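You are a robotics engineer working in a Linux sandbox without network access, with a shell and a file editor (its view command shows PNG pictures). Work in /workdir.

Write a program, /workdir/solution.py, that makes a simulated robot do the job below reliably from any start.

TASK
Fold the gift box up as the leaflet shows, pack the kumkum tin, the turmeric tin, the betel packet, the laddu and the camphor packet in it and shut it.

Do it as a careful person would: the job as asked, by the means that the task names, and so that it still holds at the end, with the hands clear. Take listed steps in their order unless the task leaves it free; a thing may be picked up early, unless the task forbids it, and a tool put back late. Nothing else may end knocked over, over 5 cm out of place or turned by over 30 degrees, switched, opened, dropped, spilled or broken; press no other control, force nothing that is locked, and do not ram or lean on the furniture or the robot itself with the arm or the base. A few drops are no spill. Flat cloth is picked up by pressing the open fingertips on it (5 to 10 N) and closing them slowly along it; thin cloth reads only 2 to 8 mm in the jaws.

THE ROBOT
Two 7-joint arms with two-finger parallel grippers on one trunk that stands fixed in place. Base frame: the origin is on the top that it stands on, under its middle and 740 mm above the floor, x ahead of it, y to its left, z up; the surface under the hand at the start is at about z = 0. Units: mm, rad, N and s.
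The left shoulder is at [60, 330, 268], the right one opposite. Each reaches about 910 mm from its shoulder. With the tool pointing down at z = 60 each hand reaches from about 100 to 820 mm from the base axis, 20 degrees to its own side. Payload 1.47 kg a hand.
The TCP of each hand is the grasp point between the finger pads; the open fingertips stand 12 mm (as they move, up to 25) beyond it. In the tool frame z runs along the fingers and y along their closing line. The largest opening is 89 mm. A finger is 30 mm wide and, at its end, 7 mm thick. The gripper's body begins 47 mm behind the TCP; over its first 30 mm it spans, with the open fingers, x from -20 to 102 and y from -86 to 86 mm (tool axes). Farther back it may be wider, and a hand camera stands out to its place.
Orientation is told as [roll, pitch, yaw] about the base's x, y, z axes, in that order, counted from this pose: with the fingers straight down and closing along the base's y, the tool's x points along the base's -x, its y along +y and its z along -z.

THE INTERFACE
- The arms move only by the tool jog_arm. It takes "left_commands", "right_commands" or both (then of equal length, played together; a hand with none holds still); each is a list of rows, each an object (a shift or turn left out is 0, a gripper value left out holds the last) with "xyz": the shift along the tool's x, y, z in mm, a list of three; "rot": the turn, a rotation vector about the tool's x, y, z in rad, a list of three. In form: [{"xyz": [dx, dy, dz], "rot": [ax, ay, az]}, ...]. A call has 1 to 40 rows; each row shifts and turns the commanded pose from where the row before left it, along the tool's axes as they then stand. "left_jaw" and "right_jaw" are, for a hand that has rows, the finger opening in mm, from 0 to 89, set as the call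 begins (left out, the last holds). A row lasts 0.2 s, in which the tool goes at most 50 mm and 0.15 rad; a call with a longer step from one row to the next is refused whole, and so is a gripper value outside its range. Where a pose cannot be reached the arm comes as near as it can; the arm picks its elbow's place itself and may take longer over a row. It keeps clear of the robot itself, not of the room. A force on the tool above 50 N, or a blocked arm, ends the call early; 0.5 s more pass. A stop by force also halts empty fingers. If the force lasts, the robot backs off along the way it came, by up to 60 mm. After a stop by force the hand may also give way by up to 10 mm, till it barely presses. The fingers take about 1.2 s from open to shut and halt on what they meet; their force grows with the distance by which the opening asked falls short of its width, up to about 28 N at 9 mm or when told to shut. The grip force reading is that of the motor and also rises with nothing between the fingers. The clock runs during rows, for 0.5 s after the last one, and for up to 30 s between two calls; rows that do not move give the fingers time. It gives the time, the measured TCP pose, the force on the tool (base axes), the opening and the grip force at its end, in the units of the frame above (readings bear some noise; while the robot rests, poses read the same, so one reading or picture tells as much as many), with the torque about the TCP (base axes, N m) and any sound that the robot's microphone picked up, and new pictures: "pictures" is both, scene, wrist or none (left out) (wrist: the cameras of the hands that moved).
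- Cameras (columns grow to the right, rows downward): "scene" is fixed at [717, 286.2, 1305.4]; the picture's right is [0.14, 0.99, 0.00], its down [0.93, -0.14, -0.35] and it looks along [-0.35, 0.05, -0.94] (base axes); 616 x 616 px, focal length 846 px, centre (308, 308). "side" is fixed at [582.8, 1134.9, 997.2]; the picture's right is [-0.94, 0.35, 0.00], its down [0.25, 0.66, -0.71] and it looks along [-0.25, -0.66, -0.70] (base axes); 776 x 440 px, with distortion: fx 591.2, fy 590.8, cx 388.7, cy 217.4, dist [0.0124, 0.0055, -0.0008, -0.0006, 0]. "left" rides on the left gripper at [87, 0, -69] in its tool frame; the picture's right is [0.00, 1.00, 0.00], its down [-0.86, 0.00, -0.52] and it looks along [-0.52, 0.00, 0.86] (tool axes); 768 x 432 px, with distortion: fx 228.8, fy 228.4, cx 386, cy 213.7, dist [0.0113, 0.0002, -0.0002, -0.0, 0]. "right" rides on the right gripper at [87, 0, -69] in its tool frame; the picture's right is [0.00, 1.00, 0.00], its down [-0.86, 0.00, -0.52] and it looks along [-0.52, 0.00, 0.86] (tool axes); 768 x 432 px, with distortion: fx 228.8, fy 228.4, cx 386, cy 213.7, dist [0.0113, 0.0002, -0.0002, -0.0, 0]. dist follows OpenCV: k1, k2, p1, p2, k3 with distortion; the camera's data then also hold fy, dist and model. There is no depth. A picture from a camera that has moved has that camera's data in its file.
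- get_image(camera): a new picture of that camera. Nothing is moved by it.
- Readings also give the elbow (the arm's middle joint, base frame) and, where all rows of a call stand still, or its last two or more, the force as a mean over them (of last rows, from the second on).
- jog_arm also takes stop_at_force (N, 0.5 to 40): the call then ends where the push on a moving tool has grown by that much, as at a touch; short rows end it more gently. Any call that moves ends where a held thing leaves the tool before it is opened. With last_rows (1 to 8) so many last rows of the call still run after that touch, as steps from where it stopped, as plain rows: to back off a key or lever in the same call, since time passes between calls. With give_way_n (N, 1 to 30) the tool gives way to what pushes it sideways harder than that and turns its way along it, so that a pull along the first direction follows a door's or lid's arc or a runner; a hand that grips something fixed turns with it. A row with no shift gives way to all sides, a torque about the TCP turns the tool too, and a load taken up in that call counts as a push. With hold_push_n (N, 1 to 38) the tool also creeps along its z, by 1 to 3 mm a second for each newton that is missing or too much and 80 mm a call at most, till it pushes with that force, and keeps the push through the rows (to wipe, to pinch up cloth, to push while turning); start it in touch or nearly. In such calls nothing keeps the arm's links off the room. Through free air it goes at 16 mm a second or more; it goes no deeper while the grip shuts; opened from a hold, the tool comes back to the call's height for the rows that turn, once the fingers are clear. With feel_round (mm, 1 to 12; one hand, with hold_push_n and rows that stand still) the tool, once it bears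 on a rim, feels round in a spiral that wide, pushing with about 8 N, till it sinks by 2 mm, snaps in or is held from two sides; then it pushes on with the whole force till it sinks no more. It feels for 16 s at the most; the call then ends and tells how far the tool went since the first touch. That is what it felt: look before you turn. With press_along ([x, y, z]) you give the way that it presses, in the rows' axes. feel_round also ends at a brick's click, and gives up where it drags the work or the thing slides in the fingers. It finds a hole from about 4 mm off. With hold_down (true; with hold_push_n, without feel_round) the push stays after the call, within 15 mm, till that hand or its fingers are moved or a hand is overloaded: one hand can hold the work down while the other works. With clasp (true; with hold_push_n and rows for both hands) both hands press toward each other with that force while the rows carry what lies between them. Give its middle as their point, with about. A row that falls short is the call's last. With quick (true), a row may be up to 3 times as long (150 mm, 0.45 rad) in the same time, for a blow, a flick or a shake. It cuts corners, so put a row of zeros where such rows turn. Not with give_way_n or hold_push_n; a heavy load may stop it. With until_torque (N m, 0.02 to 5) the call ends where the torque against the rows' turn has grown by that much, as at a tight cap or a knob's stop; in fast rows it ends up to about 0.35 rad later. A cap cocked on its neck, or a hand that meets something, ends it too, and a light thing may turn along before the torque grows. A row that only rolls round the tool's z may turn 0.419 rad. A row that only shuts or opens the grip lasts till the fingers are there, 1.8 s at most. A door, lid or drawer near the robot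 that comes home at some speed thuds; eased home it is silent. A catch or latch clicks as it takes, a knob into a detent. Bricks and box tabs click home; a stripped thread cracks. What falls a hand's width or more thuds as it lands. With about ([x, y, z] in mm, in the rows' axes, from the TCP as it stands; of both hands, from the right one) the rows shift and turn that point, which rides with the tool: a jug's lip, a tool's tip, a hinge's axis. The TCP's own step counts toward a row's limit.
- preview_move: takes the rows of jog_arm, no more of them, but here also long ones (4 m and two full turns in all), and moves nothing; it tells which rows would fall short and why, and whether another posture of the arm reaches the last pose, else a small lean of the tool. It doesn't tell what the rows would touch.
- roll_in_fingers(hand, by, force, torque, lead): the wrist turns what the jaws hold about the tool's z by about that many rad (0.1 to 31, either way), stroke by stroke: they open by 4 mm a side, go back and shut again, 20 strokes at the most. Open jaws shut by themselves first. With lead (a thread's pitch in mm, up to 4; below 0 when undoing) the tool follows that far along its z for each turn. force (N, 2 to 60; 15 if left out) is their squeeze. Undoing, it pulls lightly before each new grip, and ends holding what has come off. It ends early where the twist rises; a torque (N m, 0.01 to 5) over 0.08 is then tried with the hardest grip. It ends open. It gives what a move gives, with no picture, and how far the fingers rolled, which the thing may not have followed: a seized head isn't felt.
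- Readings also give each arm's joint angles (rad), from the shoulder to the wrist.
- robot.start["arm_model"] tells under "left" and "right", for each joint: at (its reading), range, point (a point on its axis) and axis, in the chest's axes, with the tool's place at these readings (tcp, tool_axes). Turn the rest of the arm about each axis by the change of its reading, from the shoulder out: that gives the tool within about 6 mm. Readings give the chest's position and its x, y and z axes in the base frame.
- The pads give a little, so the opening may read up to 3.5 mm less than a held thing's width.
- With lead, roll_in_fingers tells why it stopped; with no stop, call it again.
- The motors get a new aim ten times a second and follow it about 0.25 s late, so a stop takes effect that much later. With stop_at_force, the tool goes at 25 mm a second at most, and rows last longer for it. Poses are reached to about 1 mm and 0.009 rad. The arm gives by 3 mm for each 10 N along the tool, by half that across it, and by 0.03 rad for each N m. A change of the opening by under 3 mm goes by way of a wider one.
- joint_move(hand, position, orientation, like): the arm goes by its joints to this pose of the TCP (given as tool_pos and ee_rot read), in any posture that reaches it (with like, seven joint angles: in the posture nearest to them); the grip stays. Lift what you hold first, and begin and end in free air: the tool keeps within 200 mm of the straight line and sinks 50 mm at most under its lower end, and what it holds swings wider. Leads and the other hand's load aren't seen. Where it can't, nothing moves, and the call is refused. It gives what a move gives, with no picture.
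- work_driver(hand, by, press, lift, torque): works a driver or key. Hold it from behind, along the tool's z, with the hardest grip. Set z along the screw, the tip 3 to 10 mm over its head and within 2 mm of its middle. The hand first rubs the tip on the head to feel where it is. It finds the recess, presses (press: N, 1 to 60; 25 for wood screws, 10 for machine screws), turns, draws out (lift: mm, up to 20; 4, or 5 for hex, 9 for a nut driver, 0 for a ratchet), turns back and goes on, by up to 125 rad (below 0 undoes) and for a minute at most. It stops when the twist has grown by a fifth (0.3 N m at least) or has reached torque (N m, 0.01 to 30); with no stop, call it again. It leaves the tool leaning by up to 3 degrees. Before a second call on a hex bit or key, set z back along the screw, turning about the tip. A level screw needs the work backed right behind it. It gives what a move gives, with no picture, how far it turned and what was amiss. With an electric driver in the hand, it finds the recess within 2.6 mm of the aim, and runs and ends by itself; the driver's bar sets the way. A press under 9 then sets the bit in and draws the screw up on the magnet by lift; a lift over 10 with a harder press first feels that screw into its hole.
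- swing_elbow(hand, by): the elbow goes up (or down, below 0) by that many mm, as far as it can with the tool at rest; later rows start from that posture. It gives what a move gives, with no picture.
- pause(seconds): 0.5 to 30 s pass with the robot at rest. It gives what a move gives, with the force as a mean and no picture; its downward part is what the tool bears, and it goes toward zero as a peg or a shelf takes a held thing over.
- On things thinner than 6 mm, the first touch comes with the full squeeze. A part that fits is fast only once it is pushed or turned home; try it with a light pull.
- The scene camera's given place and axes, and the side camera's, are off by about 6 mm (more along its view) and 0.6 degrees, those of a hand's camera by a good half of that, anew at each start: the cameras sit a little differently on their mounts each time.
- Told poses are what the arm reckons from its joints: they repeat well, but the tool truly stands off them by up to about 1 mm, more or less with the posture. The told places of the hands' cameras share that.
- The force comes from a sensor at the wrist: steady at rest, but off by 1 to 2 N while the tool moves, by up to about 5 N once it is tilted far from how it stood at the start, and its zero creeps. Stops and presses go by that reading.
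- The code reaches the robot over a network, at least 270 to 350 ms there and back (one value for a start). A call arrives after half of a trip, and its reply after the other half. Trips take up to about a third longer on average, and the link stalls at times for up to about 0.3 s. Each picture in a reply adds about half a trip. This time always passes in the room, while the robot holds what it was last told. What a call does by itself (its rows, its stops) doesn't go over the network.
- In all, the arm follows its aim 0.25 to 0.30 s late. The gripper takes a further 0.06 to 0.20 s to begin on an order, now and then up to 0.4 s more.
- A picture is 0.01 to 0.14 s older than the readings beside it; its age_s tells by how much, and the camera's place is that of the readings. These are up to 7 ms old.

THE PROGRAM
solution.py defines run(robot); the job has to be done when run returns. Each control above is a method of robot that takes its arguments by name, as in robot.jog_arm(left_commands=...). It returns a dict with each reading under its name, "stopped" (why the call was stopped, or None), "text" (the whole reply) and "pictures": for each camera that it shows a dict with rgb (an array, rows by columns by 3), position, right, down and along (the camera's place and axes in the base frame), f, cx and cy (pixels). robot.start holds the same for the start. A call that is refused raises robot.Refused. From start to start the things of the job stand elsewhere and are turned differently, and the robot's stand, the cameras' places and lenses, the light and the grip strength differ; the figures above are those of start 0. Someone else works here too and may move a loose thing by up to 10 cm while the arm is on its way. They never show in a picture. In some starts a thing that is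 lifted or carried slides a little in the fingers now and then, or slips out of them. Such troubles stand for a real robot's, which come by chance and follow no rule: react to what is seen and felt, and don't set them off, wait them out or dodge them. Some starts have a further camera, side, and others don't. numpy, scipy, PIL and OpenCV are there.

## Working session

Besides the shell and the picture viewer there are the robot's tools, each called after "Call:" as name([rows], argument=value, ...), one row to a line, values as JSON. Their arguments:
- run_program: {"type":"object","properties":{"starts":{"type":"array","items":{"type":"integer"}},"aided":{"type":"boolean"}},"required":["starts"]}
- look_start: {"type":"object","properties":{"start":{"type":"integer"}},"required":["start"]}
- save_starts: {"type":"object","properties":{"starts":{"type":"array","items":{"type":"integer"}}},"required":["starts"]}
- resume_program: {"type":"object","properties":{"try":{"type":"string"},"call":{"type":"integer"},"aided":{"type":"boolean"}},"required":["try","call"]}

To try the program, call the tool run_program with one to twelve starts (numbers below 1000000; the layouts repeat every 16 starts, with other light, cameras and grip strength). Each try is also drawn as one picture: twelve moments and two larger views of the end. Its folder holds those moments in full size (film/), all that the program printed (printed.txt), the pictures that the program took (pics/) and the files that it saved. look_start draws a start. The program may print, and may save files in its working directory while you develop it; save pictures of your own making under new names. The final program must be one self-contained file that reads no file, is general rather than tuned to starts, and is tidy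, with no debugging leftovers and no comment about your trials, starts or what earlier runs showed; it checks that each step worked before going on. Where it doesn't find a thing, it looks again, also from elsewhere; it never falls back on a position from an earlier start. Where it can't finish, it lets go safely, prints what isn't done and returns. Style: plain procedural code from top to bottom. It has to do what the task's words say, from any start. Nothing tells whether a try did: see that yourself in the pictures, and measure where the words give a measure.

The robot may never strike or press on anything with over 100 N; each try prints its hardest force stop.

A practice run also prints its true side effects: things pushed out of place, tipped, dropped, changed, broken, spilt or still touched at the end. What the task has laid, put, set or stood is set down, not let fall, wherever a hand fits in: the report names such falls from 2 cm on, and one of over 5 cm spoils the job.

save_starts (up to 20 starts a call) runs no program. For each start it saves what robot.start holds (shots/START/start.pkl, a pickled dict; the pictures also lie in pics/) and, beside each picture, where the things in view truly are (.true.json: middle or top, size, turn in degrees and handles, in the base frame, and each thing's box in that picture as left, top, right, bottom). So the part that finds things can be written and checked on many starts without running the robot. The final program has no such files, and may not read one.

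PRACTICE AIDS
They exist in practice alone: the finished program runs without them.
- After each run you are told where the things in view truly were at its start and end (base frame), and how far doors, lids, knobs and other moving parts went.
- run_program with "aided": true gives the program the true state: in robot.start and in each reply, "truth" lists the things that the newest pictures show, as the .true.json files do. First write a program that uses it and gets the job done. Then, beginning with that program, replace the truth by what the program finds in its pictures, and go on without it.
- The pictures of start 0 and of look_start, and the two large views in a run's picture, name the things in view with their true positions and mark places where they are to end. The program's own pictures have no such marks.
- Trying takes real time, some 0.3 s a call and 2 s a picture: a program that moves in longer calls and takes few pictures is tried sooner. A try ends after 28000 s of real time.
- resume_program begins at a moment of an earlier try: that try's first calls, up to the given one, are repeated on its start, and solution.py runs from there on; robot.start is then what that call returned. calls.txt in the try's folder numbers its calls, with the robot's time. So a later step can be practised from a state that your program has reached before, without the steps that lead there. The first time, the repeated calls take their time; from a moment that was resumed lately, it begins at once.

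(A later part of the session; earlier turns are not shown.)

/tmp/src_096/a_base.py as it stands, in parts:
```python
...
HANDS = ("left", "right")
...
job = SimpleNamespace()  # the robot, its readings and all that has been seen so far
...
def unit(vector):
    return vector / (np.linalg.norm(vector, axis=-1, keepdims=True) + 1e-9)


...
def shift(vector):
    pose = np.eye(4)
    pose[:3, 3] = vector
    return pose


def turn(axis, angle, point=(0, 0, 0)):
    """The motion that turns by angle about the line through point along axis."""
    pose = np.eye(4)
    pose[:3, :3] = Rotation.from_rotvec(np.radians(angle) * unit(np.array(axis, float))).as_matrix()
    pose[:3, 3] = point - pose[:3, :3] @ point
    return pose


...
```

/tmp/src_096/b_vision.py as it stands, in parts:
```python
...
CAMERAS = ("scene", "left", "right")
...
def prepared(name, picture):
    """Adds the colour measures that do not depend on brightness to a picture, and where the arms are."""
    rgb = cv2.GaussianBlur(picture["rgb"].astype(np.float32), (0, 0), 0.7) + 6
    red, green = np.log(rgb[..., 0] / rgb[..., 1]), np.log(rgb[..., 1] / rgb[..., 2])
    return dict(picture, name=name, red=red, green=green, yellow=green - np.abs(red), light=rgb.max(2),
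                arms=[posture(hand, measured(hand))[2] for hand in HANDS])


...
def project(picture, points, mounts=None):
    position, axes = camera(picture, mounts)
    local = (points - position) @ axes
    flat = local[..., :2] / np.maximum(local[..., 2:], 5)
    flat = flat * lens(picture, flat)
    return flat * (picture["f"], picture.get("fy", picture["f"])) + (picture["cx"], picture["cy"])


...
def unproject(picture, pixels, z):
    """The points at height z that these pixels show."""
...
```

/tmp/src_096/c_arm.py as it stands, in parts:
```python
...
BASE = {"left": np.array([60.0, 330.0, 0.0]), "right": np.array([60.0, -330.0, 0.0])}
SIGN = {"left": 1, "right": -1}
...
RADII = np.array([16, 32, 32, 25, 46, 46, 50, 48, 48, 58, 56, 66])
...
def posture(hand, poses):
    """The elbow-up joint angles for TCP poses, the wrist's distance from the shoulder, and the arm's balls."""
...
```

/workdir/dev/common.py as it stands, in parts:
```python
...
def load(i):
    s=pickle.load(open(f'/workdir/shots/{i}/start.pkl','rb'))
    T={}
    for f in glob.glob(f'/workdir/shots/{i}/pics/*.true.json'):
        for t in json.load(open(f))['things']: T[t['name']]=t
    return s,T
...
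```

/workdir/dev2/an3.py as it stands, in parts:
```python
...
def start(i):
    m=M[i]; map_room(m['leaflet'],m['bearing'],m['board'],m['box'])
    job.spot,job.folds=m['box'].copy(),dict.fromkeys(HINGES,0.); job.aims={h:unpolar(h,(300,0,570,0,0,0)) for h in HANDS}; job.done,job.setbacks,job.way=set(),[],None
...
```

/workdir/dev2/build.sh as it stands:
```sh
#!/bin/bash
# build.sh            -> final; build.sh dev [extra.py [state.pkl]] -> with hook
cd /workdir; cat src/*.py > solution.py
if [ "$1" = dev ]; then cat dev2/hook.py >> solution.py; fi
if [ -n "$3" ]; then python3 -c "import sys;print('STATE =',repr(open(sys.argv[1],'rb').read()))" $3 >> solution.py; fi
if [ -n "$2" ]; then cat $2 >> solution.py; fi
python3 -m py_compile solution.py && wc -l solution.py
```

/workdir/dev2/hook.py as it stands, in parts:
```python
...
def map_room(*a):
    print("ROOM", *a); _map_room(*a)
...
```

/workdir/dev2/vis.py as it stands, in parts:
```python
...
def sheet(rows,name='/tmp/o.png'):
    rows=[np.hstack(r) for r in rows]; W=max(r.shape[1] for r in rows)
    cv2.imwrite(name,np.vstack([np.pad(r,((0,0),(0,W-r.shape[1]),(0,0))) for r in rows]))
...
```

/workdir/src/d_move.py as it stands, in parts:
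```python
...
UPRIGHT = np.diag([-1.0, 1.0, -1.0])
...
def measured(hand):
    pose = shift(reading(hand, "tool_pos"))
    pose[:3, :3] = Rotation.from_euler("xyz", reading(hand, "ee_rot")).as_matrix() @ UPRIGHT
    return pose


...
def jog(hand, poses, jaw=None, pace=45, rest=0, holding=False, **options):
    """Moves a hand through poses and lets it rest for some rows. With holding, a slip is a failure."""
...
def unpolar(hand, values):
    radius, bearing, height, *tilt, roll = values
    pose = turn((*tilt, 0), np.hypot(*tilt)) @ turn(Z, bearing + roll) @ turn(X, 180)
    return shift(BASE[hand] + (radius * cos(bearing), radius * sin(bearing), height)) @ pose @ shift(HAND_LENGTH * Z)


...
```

```bash
cd /workdir; cat > /tmp/g5.py <<'E'
exec(open('dev2/vis.py').read())
M=pickle.load(open('/workdir/dev/layouts.pkl','rb'))
for i in range(16): print(i,*['%s %s'%(k,np.round(M[i][k])) for k in ('leaflet','bearing','board','box')])
rows=[]
for i in (4,20,11,27,0,5):
    s=pickle.load(open('shots/%d/start.pkl'%i,'rb')); m=M[i%16]; map_room(m['leaflet'],m['bearing'],m['board'],m['box'])
    job.mounts=np.zeros(18); row=[]
    print(i,'walls beyond bases',job.walls-(np.array(list(BASE.values()))@job.room_axes).max(0), [ (h,s[h+'_tool_pos'],np.round(s[h+'_elbow'])) for h in HANDS])
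    for n in ('scene','right','left'):
        p=dict(s['pictures'][n],name=n); im=p['rgb'][...,::-1].copy()
        for lim,col in ((job.table,(255,0,0)),(job.walls,(0,0,255))):
            a=job.room_axes.T; q=np.array([a[k]*min(lim[k],900)+a[(k+1)%4]*min(lim[(k+1)%4],900) for k in range(4)])
            pts=np.concatenate([np.linspace(q[k],q[(k+1)%4],150) for k in range(4)]); pts=pts[(pts-p['position'])@p['along']>60]
            for u in project(p,pts): cv2.circle(im,tuple(np.int32(np.clip(u,-999,9999)).tolist()),1,col,-1)
        row.append(cv2.resize(im,(int(im.shape[1]*300/im.shape[0]),300),interpolation=cv2.INTER_AREA))
    rows.append(row)
sheet(rows[:4]); sheet(rows[4:],'/tmp/o2.png')
E
python3 /tmp/g5.py
```

```text
0 leaflet [454. -33. 229.] bearing 225.0 board [493. 389. 123.] box [ 175.  240. -132.]
1 leaflet [455.  -6. 231.] bearing 225.0 board [491. 523. 162.] box [267. 213.  53.]
2 leaflet [546.   4. 271.] bearing 270.0 board [259. 349.  17.] box [147. -74. -82.]
3 leaflet [ 821. -343.  326.] bearing 315.0 board [ 399. -322.   68.] box [ 503. -683.  -18.]
4 leaflet [517. 178. 262.] bearing 270.0 board [168. 611.  78.] box [232. 244. 166.]
5 leaflet [-205. -227.   82.] bearing 90.0 board [ 235. -513.   73.] box [ 197. -222.   90.]
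6 leaflet [463. 800.  36.] bearing 45.0 board [436. 211.  30.] box [ 587.  462. -127.]
7 leaflet [547. -75. 269.] bearing 270.0 board [299. 280.  -2.] box [129. -62. -93.]
8 leaflet [536.  39. 224.] bearing 225.0 board [509. 503. 143.] box [ 209.  273. -127.]
9 leaflet [-203.   -1.   84.] bearing 90.0 board [ 262. -272.   84.] box [259. -12.  70.]
10 leaflet [ 835. -343.  317.] bearing 315.0 board [ 417. -255.   58.] box [ 514. -618.  -37.]
11 leaflet [-222.  -81.  133.] bearing 135.0 board [432. -99.  29.] box [126. 121. 127.]
12 leaflet [508.   8. 226.] bearing 225.0 board [578. 459.   2.] box [ 246.  401. -131.]
13 leaflet [476.  37. 231.] bearing 225.0 board [508. 490.  93.] box [300. 264.  80.]
14 leaflet [-184. -133.   84.] bearing 90.0 board [ 129. -563.   22.] box [ 259. -172.   89.]
15 leaflet [-148. -274.   93.] bearing 90.0 board [ 304. -534.   77.] box [ 257. -212.  112.]
4 walls beyond bases [ 230.   619.7  581.3 2000. ] [('left', [68.1, 730.4, 273.7], array([ 58., 306., 565.])), ('right', [457.6, 69.7, 244.0], array([ 161., -235.,  531.]))]
20 walls beyond bases [ 230.   619.7  581.3 2000. ] [('left', [68.2, 730.5, 339.9], array([ 57., 304., 565.])), ('right', [384.9, 72.8, 328.8], array([ 119., -261.,  551.]))]
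11 walls beyond bases [ 230.   185.   433.2 2000. ] [('left', [446.9, 120.0, 275.8], array([ 78., 329., 565.])), ('right', [404.4, -225.0, 313.0], array([  40., -446.,  541.]))]
27 walls beyond bases [ 230.   185.   433.2 2000. ] [('left', [482.5, 131.8, 235.2], array([104., 309., 562.])), ('right', [414.1, -206.4, 302.4], array([  50., -429.,  549.]))]
0 walls beyond bases [ 230.   218.3  679.5 2000. ] [('left', [374.9, 464.1, 341.9], array([ 24., 226., 545.])), ('right', [461.8, 24.0, 233.4], array([ 154., -264.,  543.]))]
5 walls beyond bases [ 230.   428.5  491.2 2000. ] [('left', [460.8, -49.6, 212.4], array([167., 249., 534.])), ('right', [68.1, -730.8, 254.2], array([  55., -309.,  565.]))]
```

View /tmp/o.png

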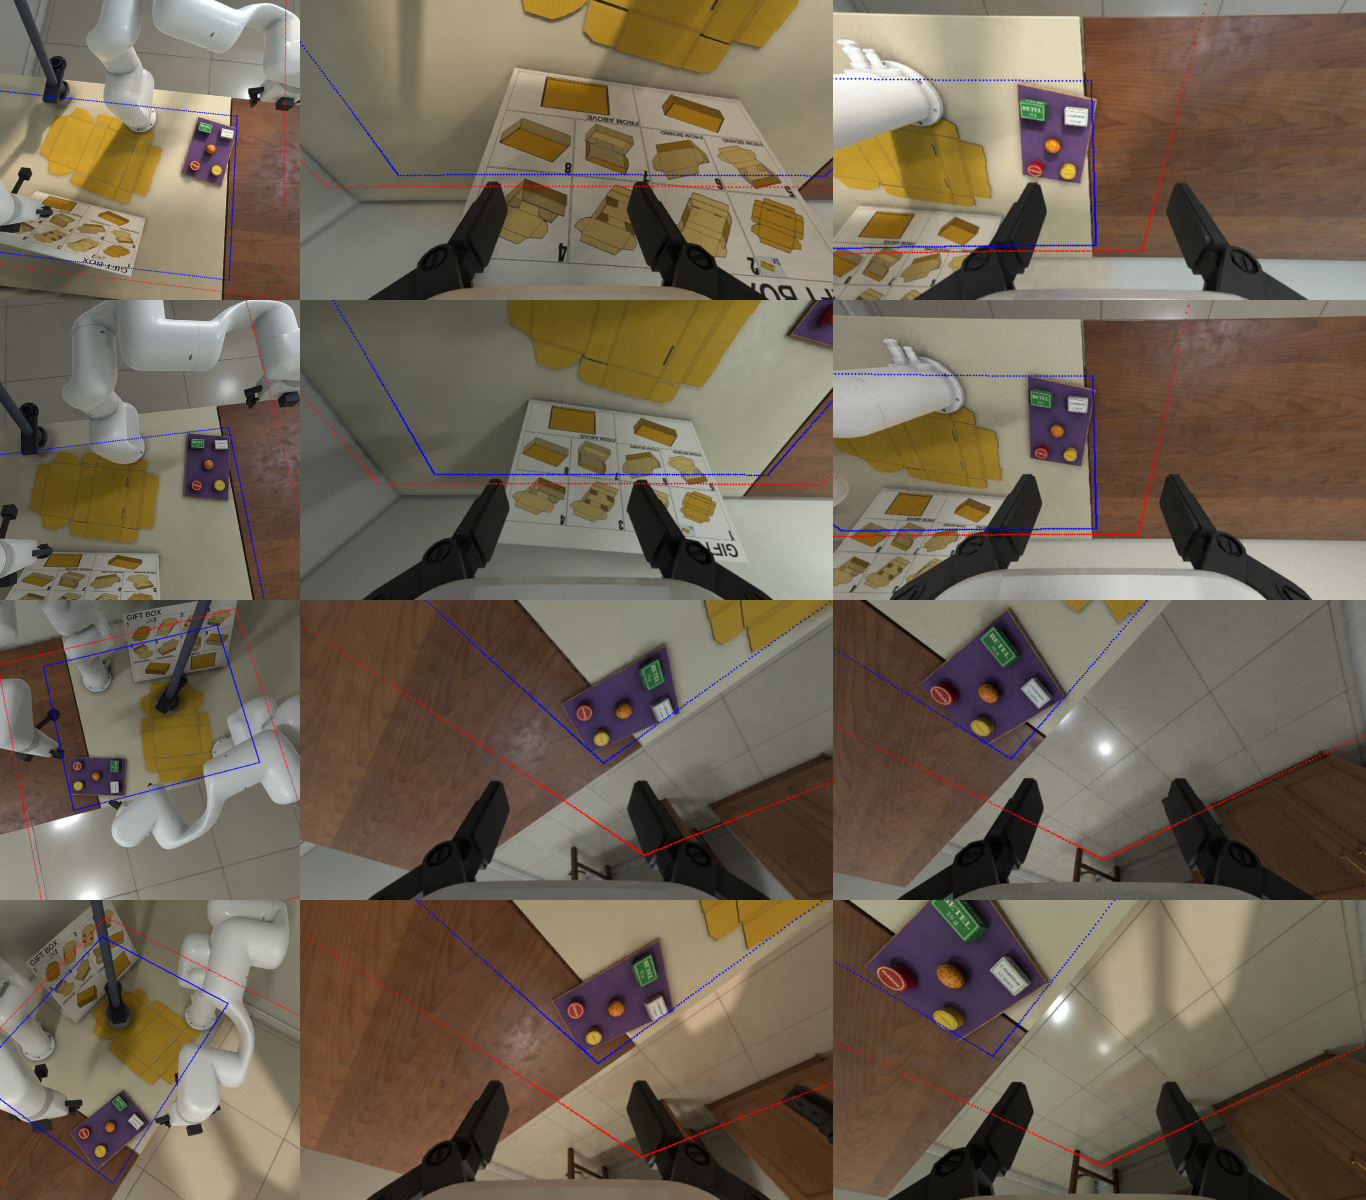

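```bash
cd /workdir; cat > /tmp/x1.py <<'E'
def main(robot):
    job.robot, job.readings = robot, dict(robot.start)
    print({k:v for k,v in robot.start.items() if k.startswith('right')})
    job.aims = {hand: measured(hand) for hand in HANDS}; job.clicks=0; job.spot=None
    j,s,b=posture('right',measured('right')); print(np.radians(j),b[7:])
    jog('left',[turn(X,-55,job.aims['left'][:3,3])@shift((120,60,120))@job.aims['left']])
    robot.get_image(camera='left'); robot.get_image(camera='side')
E
dev2/build.sh dev /tmp/x1.py
```

```text
1979 solution.py
```

Call:
resume_program(try="097_start4", call=6, aided=true)

```text
start 4: the program ran to its end; ended at 20 s after 3 calls; force stops 0; side effects: none; picture: runs/098_start4/film.png
truly, at the start (base frame, mm): gift box middle [232.0, 244.0, 2.0], turned 166.0 degrees; kumkum tin middle [236.0, 559.0, 19.0], turned 68.0 degrees; gift box inside top [232.0, 243.0, 3.0], turned 166.0 degrees; turmeric tin middle [245.0, 641.0, 19.0], turned 72.0 degrees; betel packet middle [82.0, 588.0, 19.0], turned 80.0 degrees; laddu middle [166.0, 615.0, 24.0], turned 76.0 degrees; camphor packet middle [96.0, 674.0, 19.0], turned 84.0 degrees; gift box leaflet middle [516.0, 175.0, 133.0], turned -98.0 degrees; gift box left back ear middle [334.0, 128.0, 2.0], turned to 0.0 degrees (shut 90.0, open 0.0); gift box left lid wing middle [303.0, 45.0, 2.0], turned to 0.0 degrees (shut 90.0, open 0.0); gift box left side middle [356.0, 214.0, 2.0], turned to 0.0 degrees (shut 90.0, open 0.0); purple felt board middle [166.0, 615.0, 5.0], turned 78.0 degrees; gift box left front ear middle [377.0, 302.0, 2.0], turned to -0.0 degrees (shut 90.0, open 0.0); gift box back wall middle [211.0, 157.0, 2.0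], turned to -0.0 degrees (shut 90.0, open 0.0); gift box lid middle [191.0, 75.0, 2.0], turned to -0.0 degrees (shut 90.0, open 0.0); gift box lid flap middle [172.0, -3.0, 2.0], turned to 0.0 degrees (shut 90.0, open 0.0)
truly, at the end (base frame, mm): gift box middle [232.0, 244.0, 2.0], turned 166.0 degrees; kumkum tin middle [236.0, 559.0, 19.0], turned 68.0 degrees; gift box inside top [232.0, 243.0, 3.0], turned 166.0 degrees; turmeric tin middle [245.0, 641.0, 19.0], turned 72.0 degrees; betel packet middle [82.0, 588.0, 19.0], turned 80.0 degrees; laddu middle [166.0, 615.0, 24.0], turned 76.0 degrees; camphor packet middle [96.0, 674.0, 19.0], turned 84.0 degrees; gift box leaflet middle [516.0, 175.0, 133.0], turned -98.0 degrees; gift box left front ear middle [377.0, 302.0, 2.0], turned to -0.0 degrees (shut 90.0, open 0.0); gift box left side middle [356.0, 214.0, 2.0], turned to 0.0 degrees (shut 90.0, open 0.0); gift box wall top middle [260.0, 360.0, 2.0], turned to -0.0 degrees (shut 90.0, open 0.0); gift box front wall middle [253.0, 332.0, 2.0], turned to -0.0 degrees (shut 90.0, open 0.0); gift box inner wall middle [267.0, 387.0, 2.0], turned to -0.0 degrees (shut 90.0, open 0.0); gift box left back ear middle [334.0, 128.0, 2.0], turned to 0.0 degrees (shut 90.0, open 0.0); gift box lid flap middle [172.0, -3.0, 2.0], turned to 0.0 degrees (shut 90.0, open 0.0); gift box left lid wing middle [303.0, 45.0, 2.0], turned to 0.0 degrees (shut 90.0, open 0.0)
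truly, parts that move: gift box left back ear turns from 90 (shut) to 0 (open) degrees: 0 at the start, 0 to 0 on the way, 0 at the end; gift box left lid wing turns from 90 (shut) to 0 (open) degrees: 0 at the start, 0 to 0 on the way, 0 at the end; gift box left side turns from 90 (shut) to 0 (open) degrees: 0 at the start, 0 to 0 on the way, 0 at the end; gift box left front ear turns from 90 (shut) to 0 (open) degrees: -0 at the start, -0 to -0 on the way, -0 at the end; gift box back wall turns from 90 (shut) to 0 (open) degrees: -0 at the start, -0 to -0 on the way, -0 at the end; gift box lid turns from 90 (shut) to 0 (open) degrees: -0 at the start, -0 to -0 on the way, -0 at the end; gift box lid flap turns from 90 (shut) to 0 (open) degrees: 0 at the start, 0 to 0 on the way, 0 at the end; gift box inner wall turns from 90 (shut) to 0 (open) degrees: -0 at the start, -0 to -0 on the way, -0 at the end
{'right_tool_pos': [289.7, -161.1, 350.5], 'right_ee_rot': [0.009, -0.007, -2.216], 'right_contact_force': [-0.1, -0.1, 0.1], 'right_moment': [0.01, -0.01, 0.0], 'right_grip_width': 88.8, 'right_gripper_force': 0.1, 'right_joint angles': [0.627, -0.649, 0.012, 2.257, -0.003, 1.536, -0.29], 'right_elbow': [-50.0, -409.0, 533.1]}
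[ 0.6 -0.6 -0.   2.3 -0.   1.5 -0.3] [[ 228.2 -204.   597.8]
 [  92.2 -305.9  604.2]
 [ -48.1 -411.   533.3]
 [   6.  -370.5  400.6]
 [  60.  -330.   268. ]]
  1 19s l run/main tip [384.3 308.3 343. ] F [ 0.  -0.4  0.1] w 88.8 g 0.1 
END gifts [  72. -307.   19.] [  83. -388.   19.] [ 229. -297.   19.] [ 154. -344.   24.] [ 236. -384.   19.]
END 3 19s
```

```bash
cd /workdir; ls runs/098_start4/pics; python3 - <<'E'
import cv2,numpy as np,glob
f=sorted(glob.glob('/workdir/runs/098_start4/pics/*.png')); print(f)
a=[cv2.imread(x) for x in f if 'left' in x][-1]; b=[cv2.imread(x) for x in f if 'side' in x][-1]
cv2.imwrite('/tmp/o.png',np.vstack([cv2.resize(a,(1152,648)),cv2.resize(b,(1152,648))]))
E
```

```text
012_left.json
012_left.png
013_side.json
013_side.png
['/workdir/runs/098_start4/pics/012_left.png', '/workdir/runs/098_start4/pics/013_side.png']
```

View /tmp/o.png

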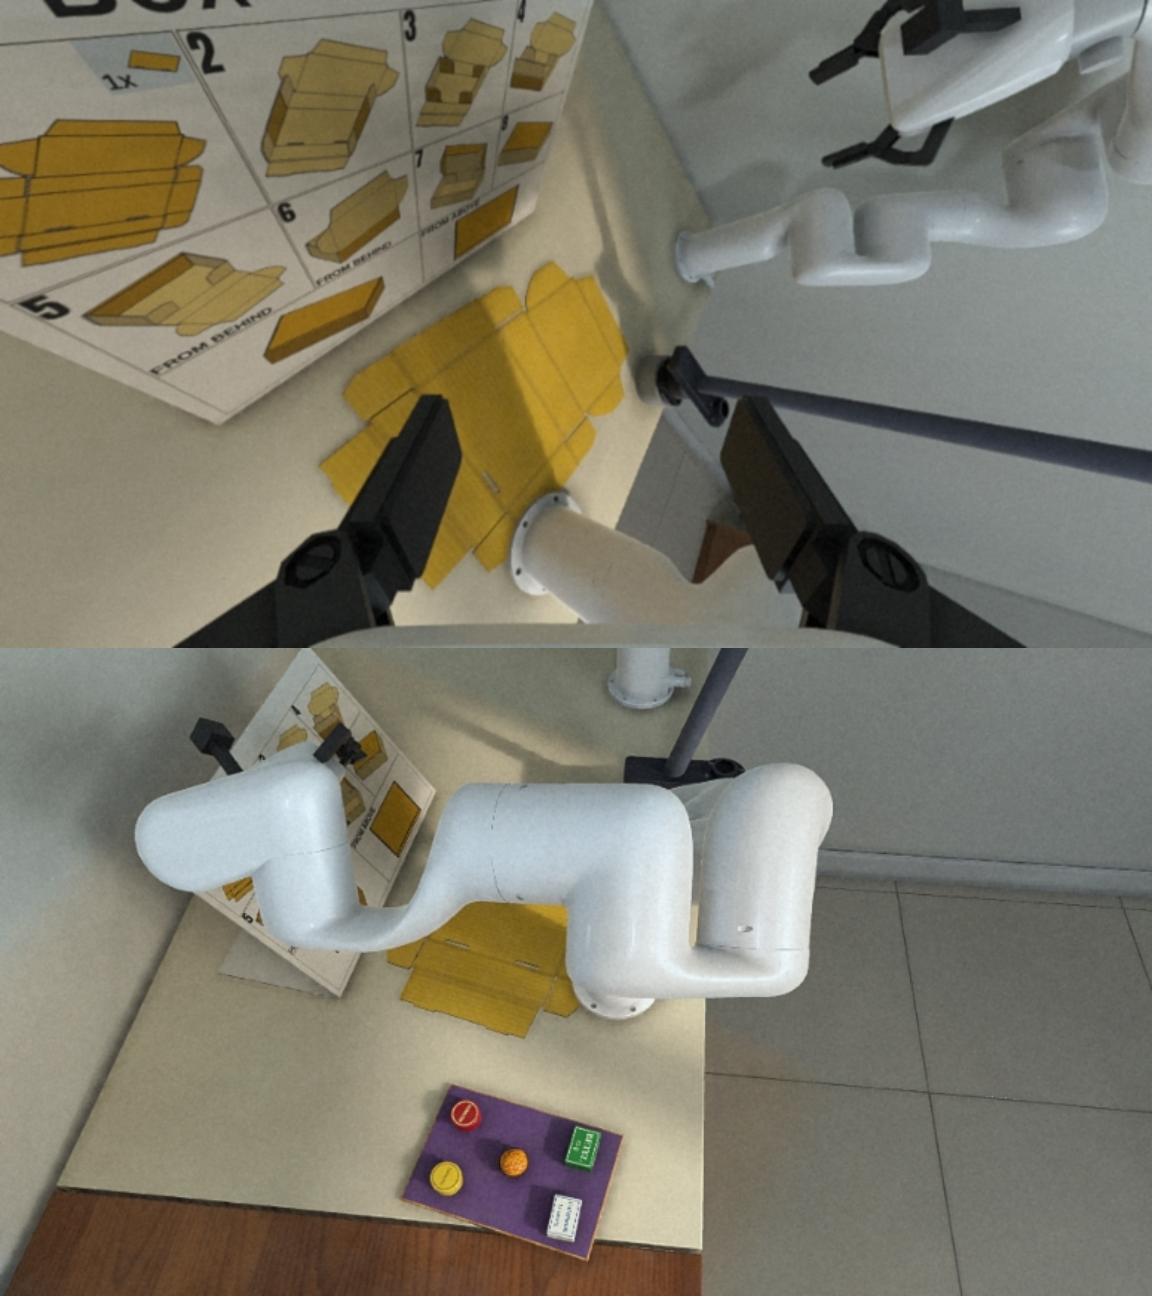

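```bash
cd /workdir; cat > /tmp/g6.py <<'E'
exec(open('dev2/vis.py').read())
import json
job.mounts=np.zeros(18)
def load(f,name):
    p=json.load(open(f+'.json')); p={k:(np.array(v) if isinstance(v,list) else v) for k,v in p.items()}; p['name']=name; p['rgb']=cv2.imread(f+'.png'); 
    if 'f' not in p: print(p.keys())
    return p
p=load('runs/098_start4/pics/012_left','left')
print(unproject(p,np.array([(603,5),(640,85),(675,165),(702,218)])/1.5,0))
q=load('runs/098_start4/pics/013_side','scene')
print(unproject(q,np.array([(850,850-648),(1140,865-648),(900,882-648),(1140,898-648)])/1.5,-740))
ims=[]
for pic in (p,q):
    im=cv2.resize(pic['rgb'],None,fx=1.5,fy=1.5)
    for h,pos,rot in (('right',[289.7,-161.1,350.5],[0.009,-0.007,-2.216]),):
        P=shift(pos); P[:3,:3]=Rotation.from_euler('xyz',rot).as_matrix()@UPRIGHT
        for h,P in ((h,P),('left',turn(X,-55,[264.6,186.1,330])@shift((120,60,120))@unpolar('left',(250,-35,577,0,0,0)))):
            b=posture(h,P)[2]; side=SIGN[h]*np.cross(Z,unit((b[7]-b[11])*(1,1,0)))
            for c,r,col in [(c,r,(255,0,0)) for c,r in zip(b,RADII)]+[(b[9]+side*80,48,(0,0,255))]:
                d=(c-pic['position'])@pic['along']
                if d>80: cv2.circle(im,tuple(np.int32(project(pic,c)*1.5).tolist()),int(1.5*r*pic['f']/d),col,1)
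    ims.append([im])
sheet(ims)
E
python3 /tmp/g6.py
```

```text
[[ 582.6 -533.4    0. ]
 [ 417.9 -521.7    0. ]
 [ 224.9 -497.6    0. ]
 [  65.  -496.4    0. ]]
[[ -573.7  -650.2  -740. ]
 [-1386.4  -672.1  -740. ]
 [ -703.7  -543.9  -740. ]
 [-1353.   -550.3  -740. ]]
```

View /tmp/o.png

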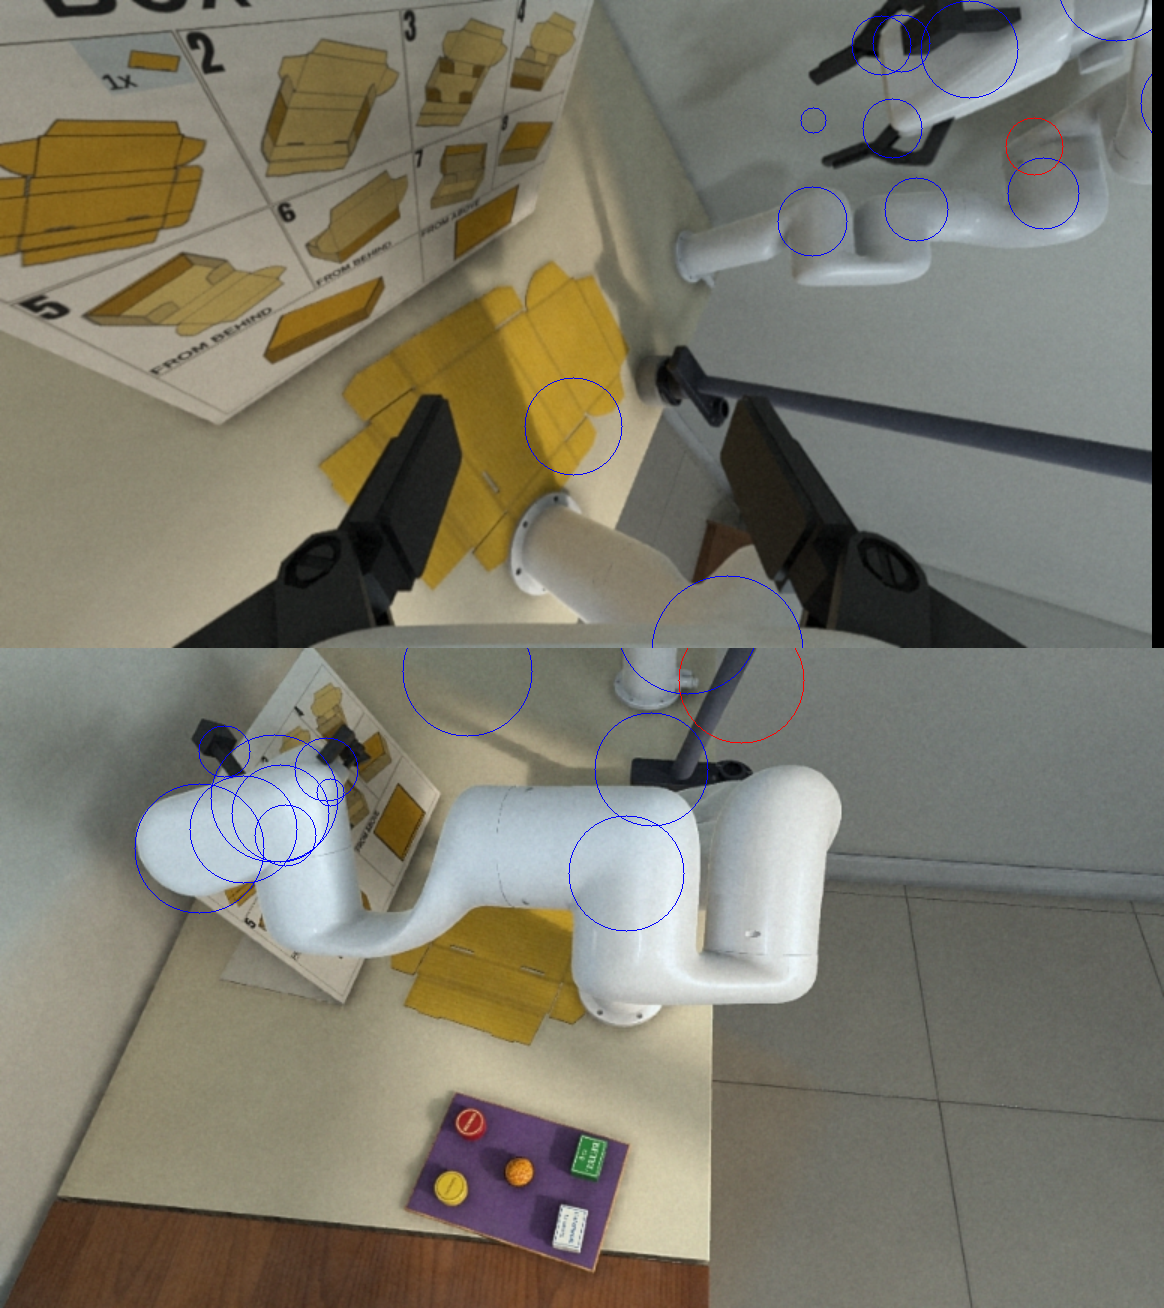

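```bash
cd /workdir; cat > /tmp/g7.py <<'E'
exec(open('dev2/vis.py').read())
M=pickle.load(open('/workdir/dev/layouts.pkl','rb'))
job.mounts=np.zeros(18); tiles=[]
for i in range(32):
    s=pickle.load(open('shots/%d/start.pkl'%i,'rb')); m=M[i%16]; map_room(m['leaflet'],m['bearing'],m['board'],m['box']); job.readings=s
    A=job.room_axes; P=[prepared(n,s['pictures'][n]) for n in CAMERAS]
    us=np.arange(-job.table[2]-500,job.table[0]+800,5.); vs=np.arange(-job.table[3]-150,job.table[1]+150,5.)
    cells=us[None,:,None]*A[:,0]+vs[:,None,None]*A[:,1]
    out=np.zeros(cells.shape,np.float32); 
    for p in P[::-1]:
        px=project(p,cells); ok=((cells-p['position'])@p['along']>60)&(px>0).all(-1)&(px<p['rgb'].shape[1::-1]).all(-1)
        im=cv2.remap(p['rgb'],px.astype(np.float32),None,cv2.INTER_LINEAR); out[ok]=im[ok]
    out=np.uint8(out[...,::-1]).copy()
    b0=(np.array(list(BASE.values()))@A).max(0)[0]
    for k in range(0,8): 
        u=int((b0+100*k-us[0])/5); cv2.line(out,(u,0),(u,12 if k else 40),(0,0,255),1)
    for k in range(6,13): 
        u=int((b0-100*k-us[0])/5); cv2.line(out,(u,0),(u,12 if k!=10 else 40),(255,0,0),1)
    cv2.putText(out,str(i),(5,20),0,.6,(0,255,0),2)
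    t=np.zeros((190,470,3),np.uint8); o=out[:190,:470]; t[:o.shape[0],:o.shape[1]]=o; tiles.append(t)
for k,name in ((0,'/tmp/o.png'),(16,'/tmp/o2.png')):
    T=tiles[k:k+16]+[0*tiles[0]]*2; sheet([T[j:j+3] for j in range(0,18,3)],name)
E
python3 /tmp/g7.py
```

```text
(no output)
```

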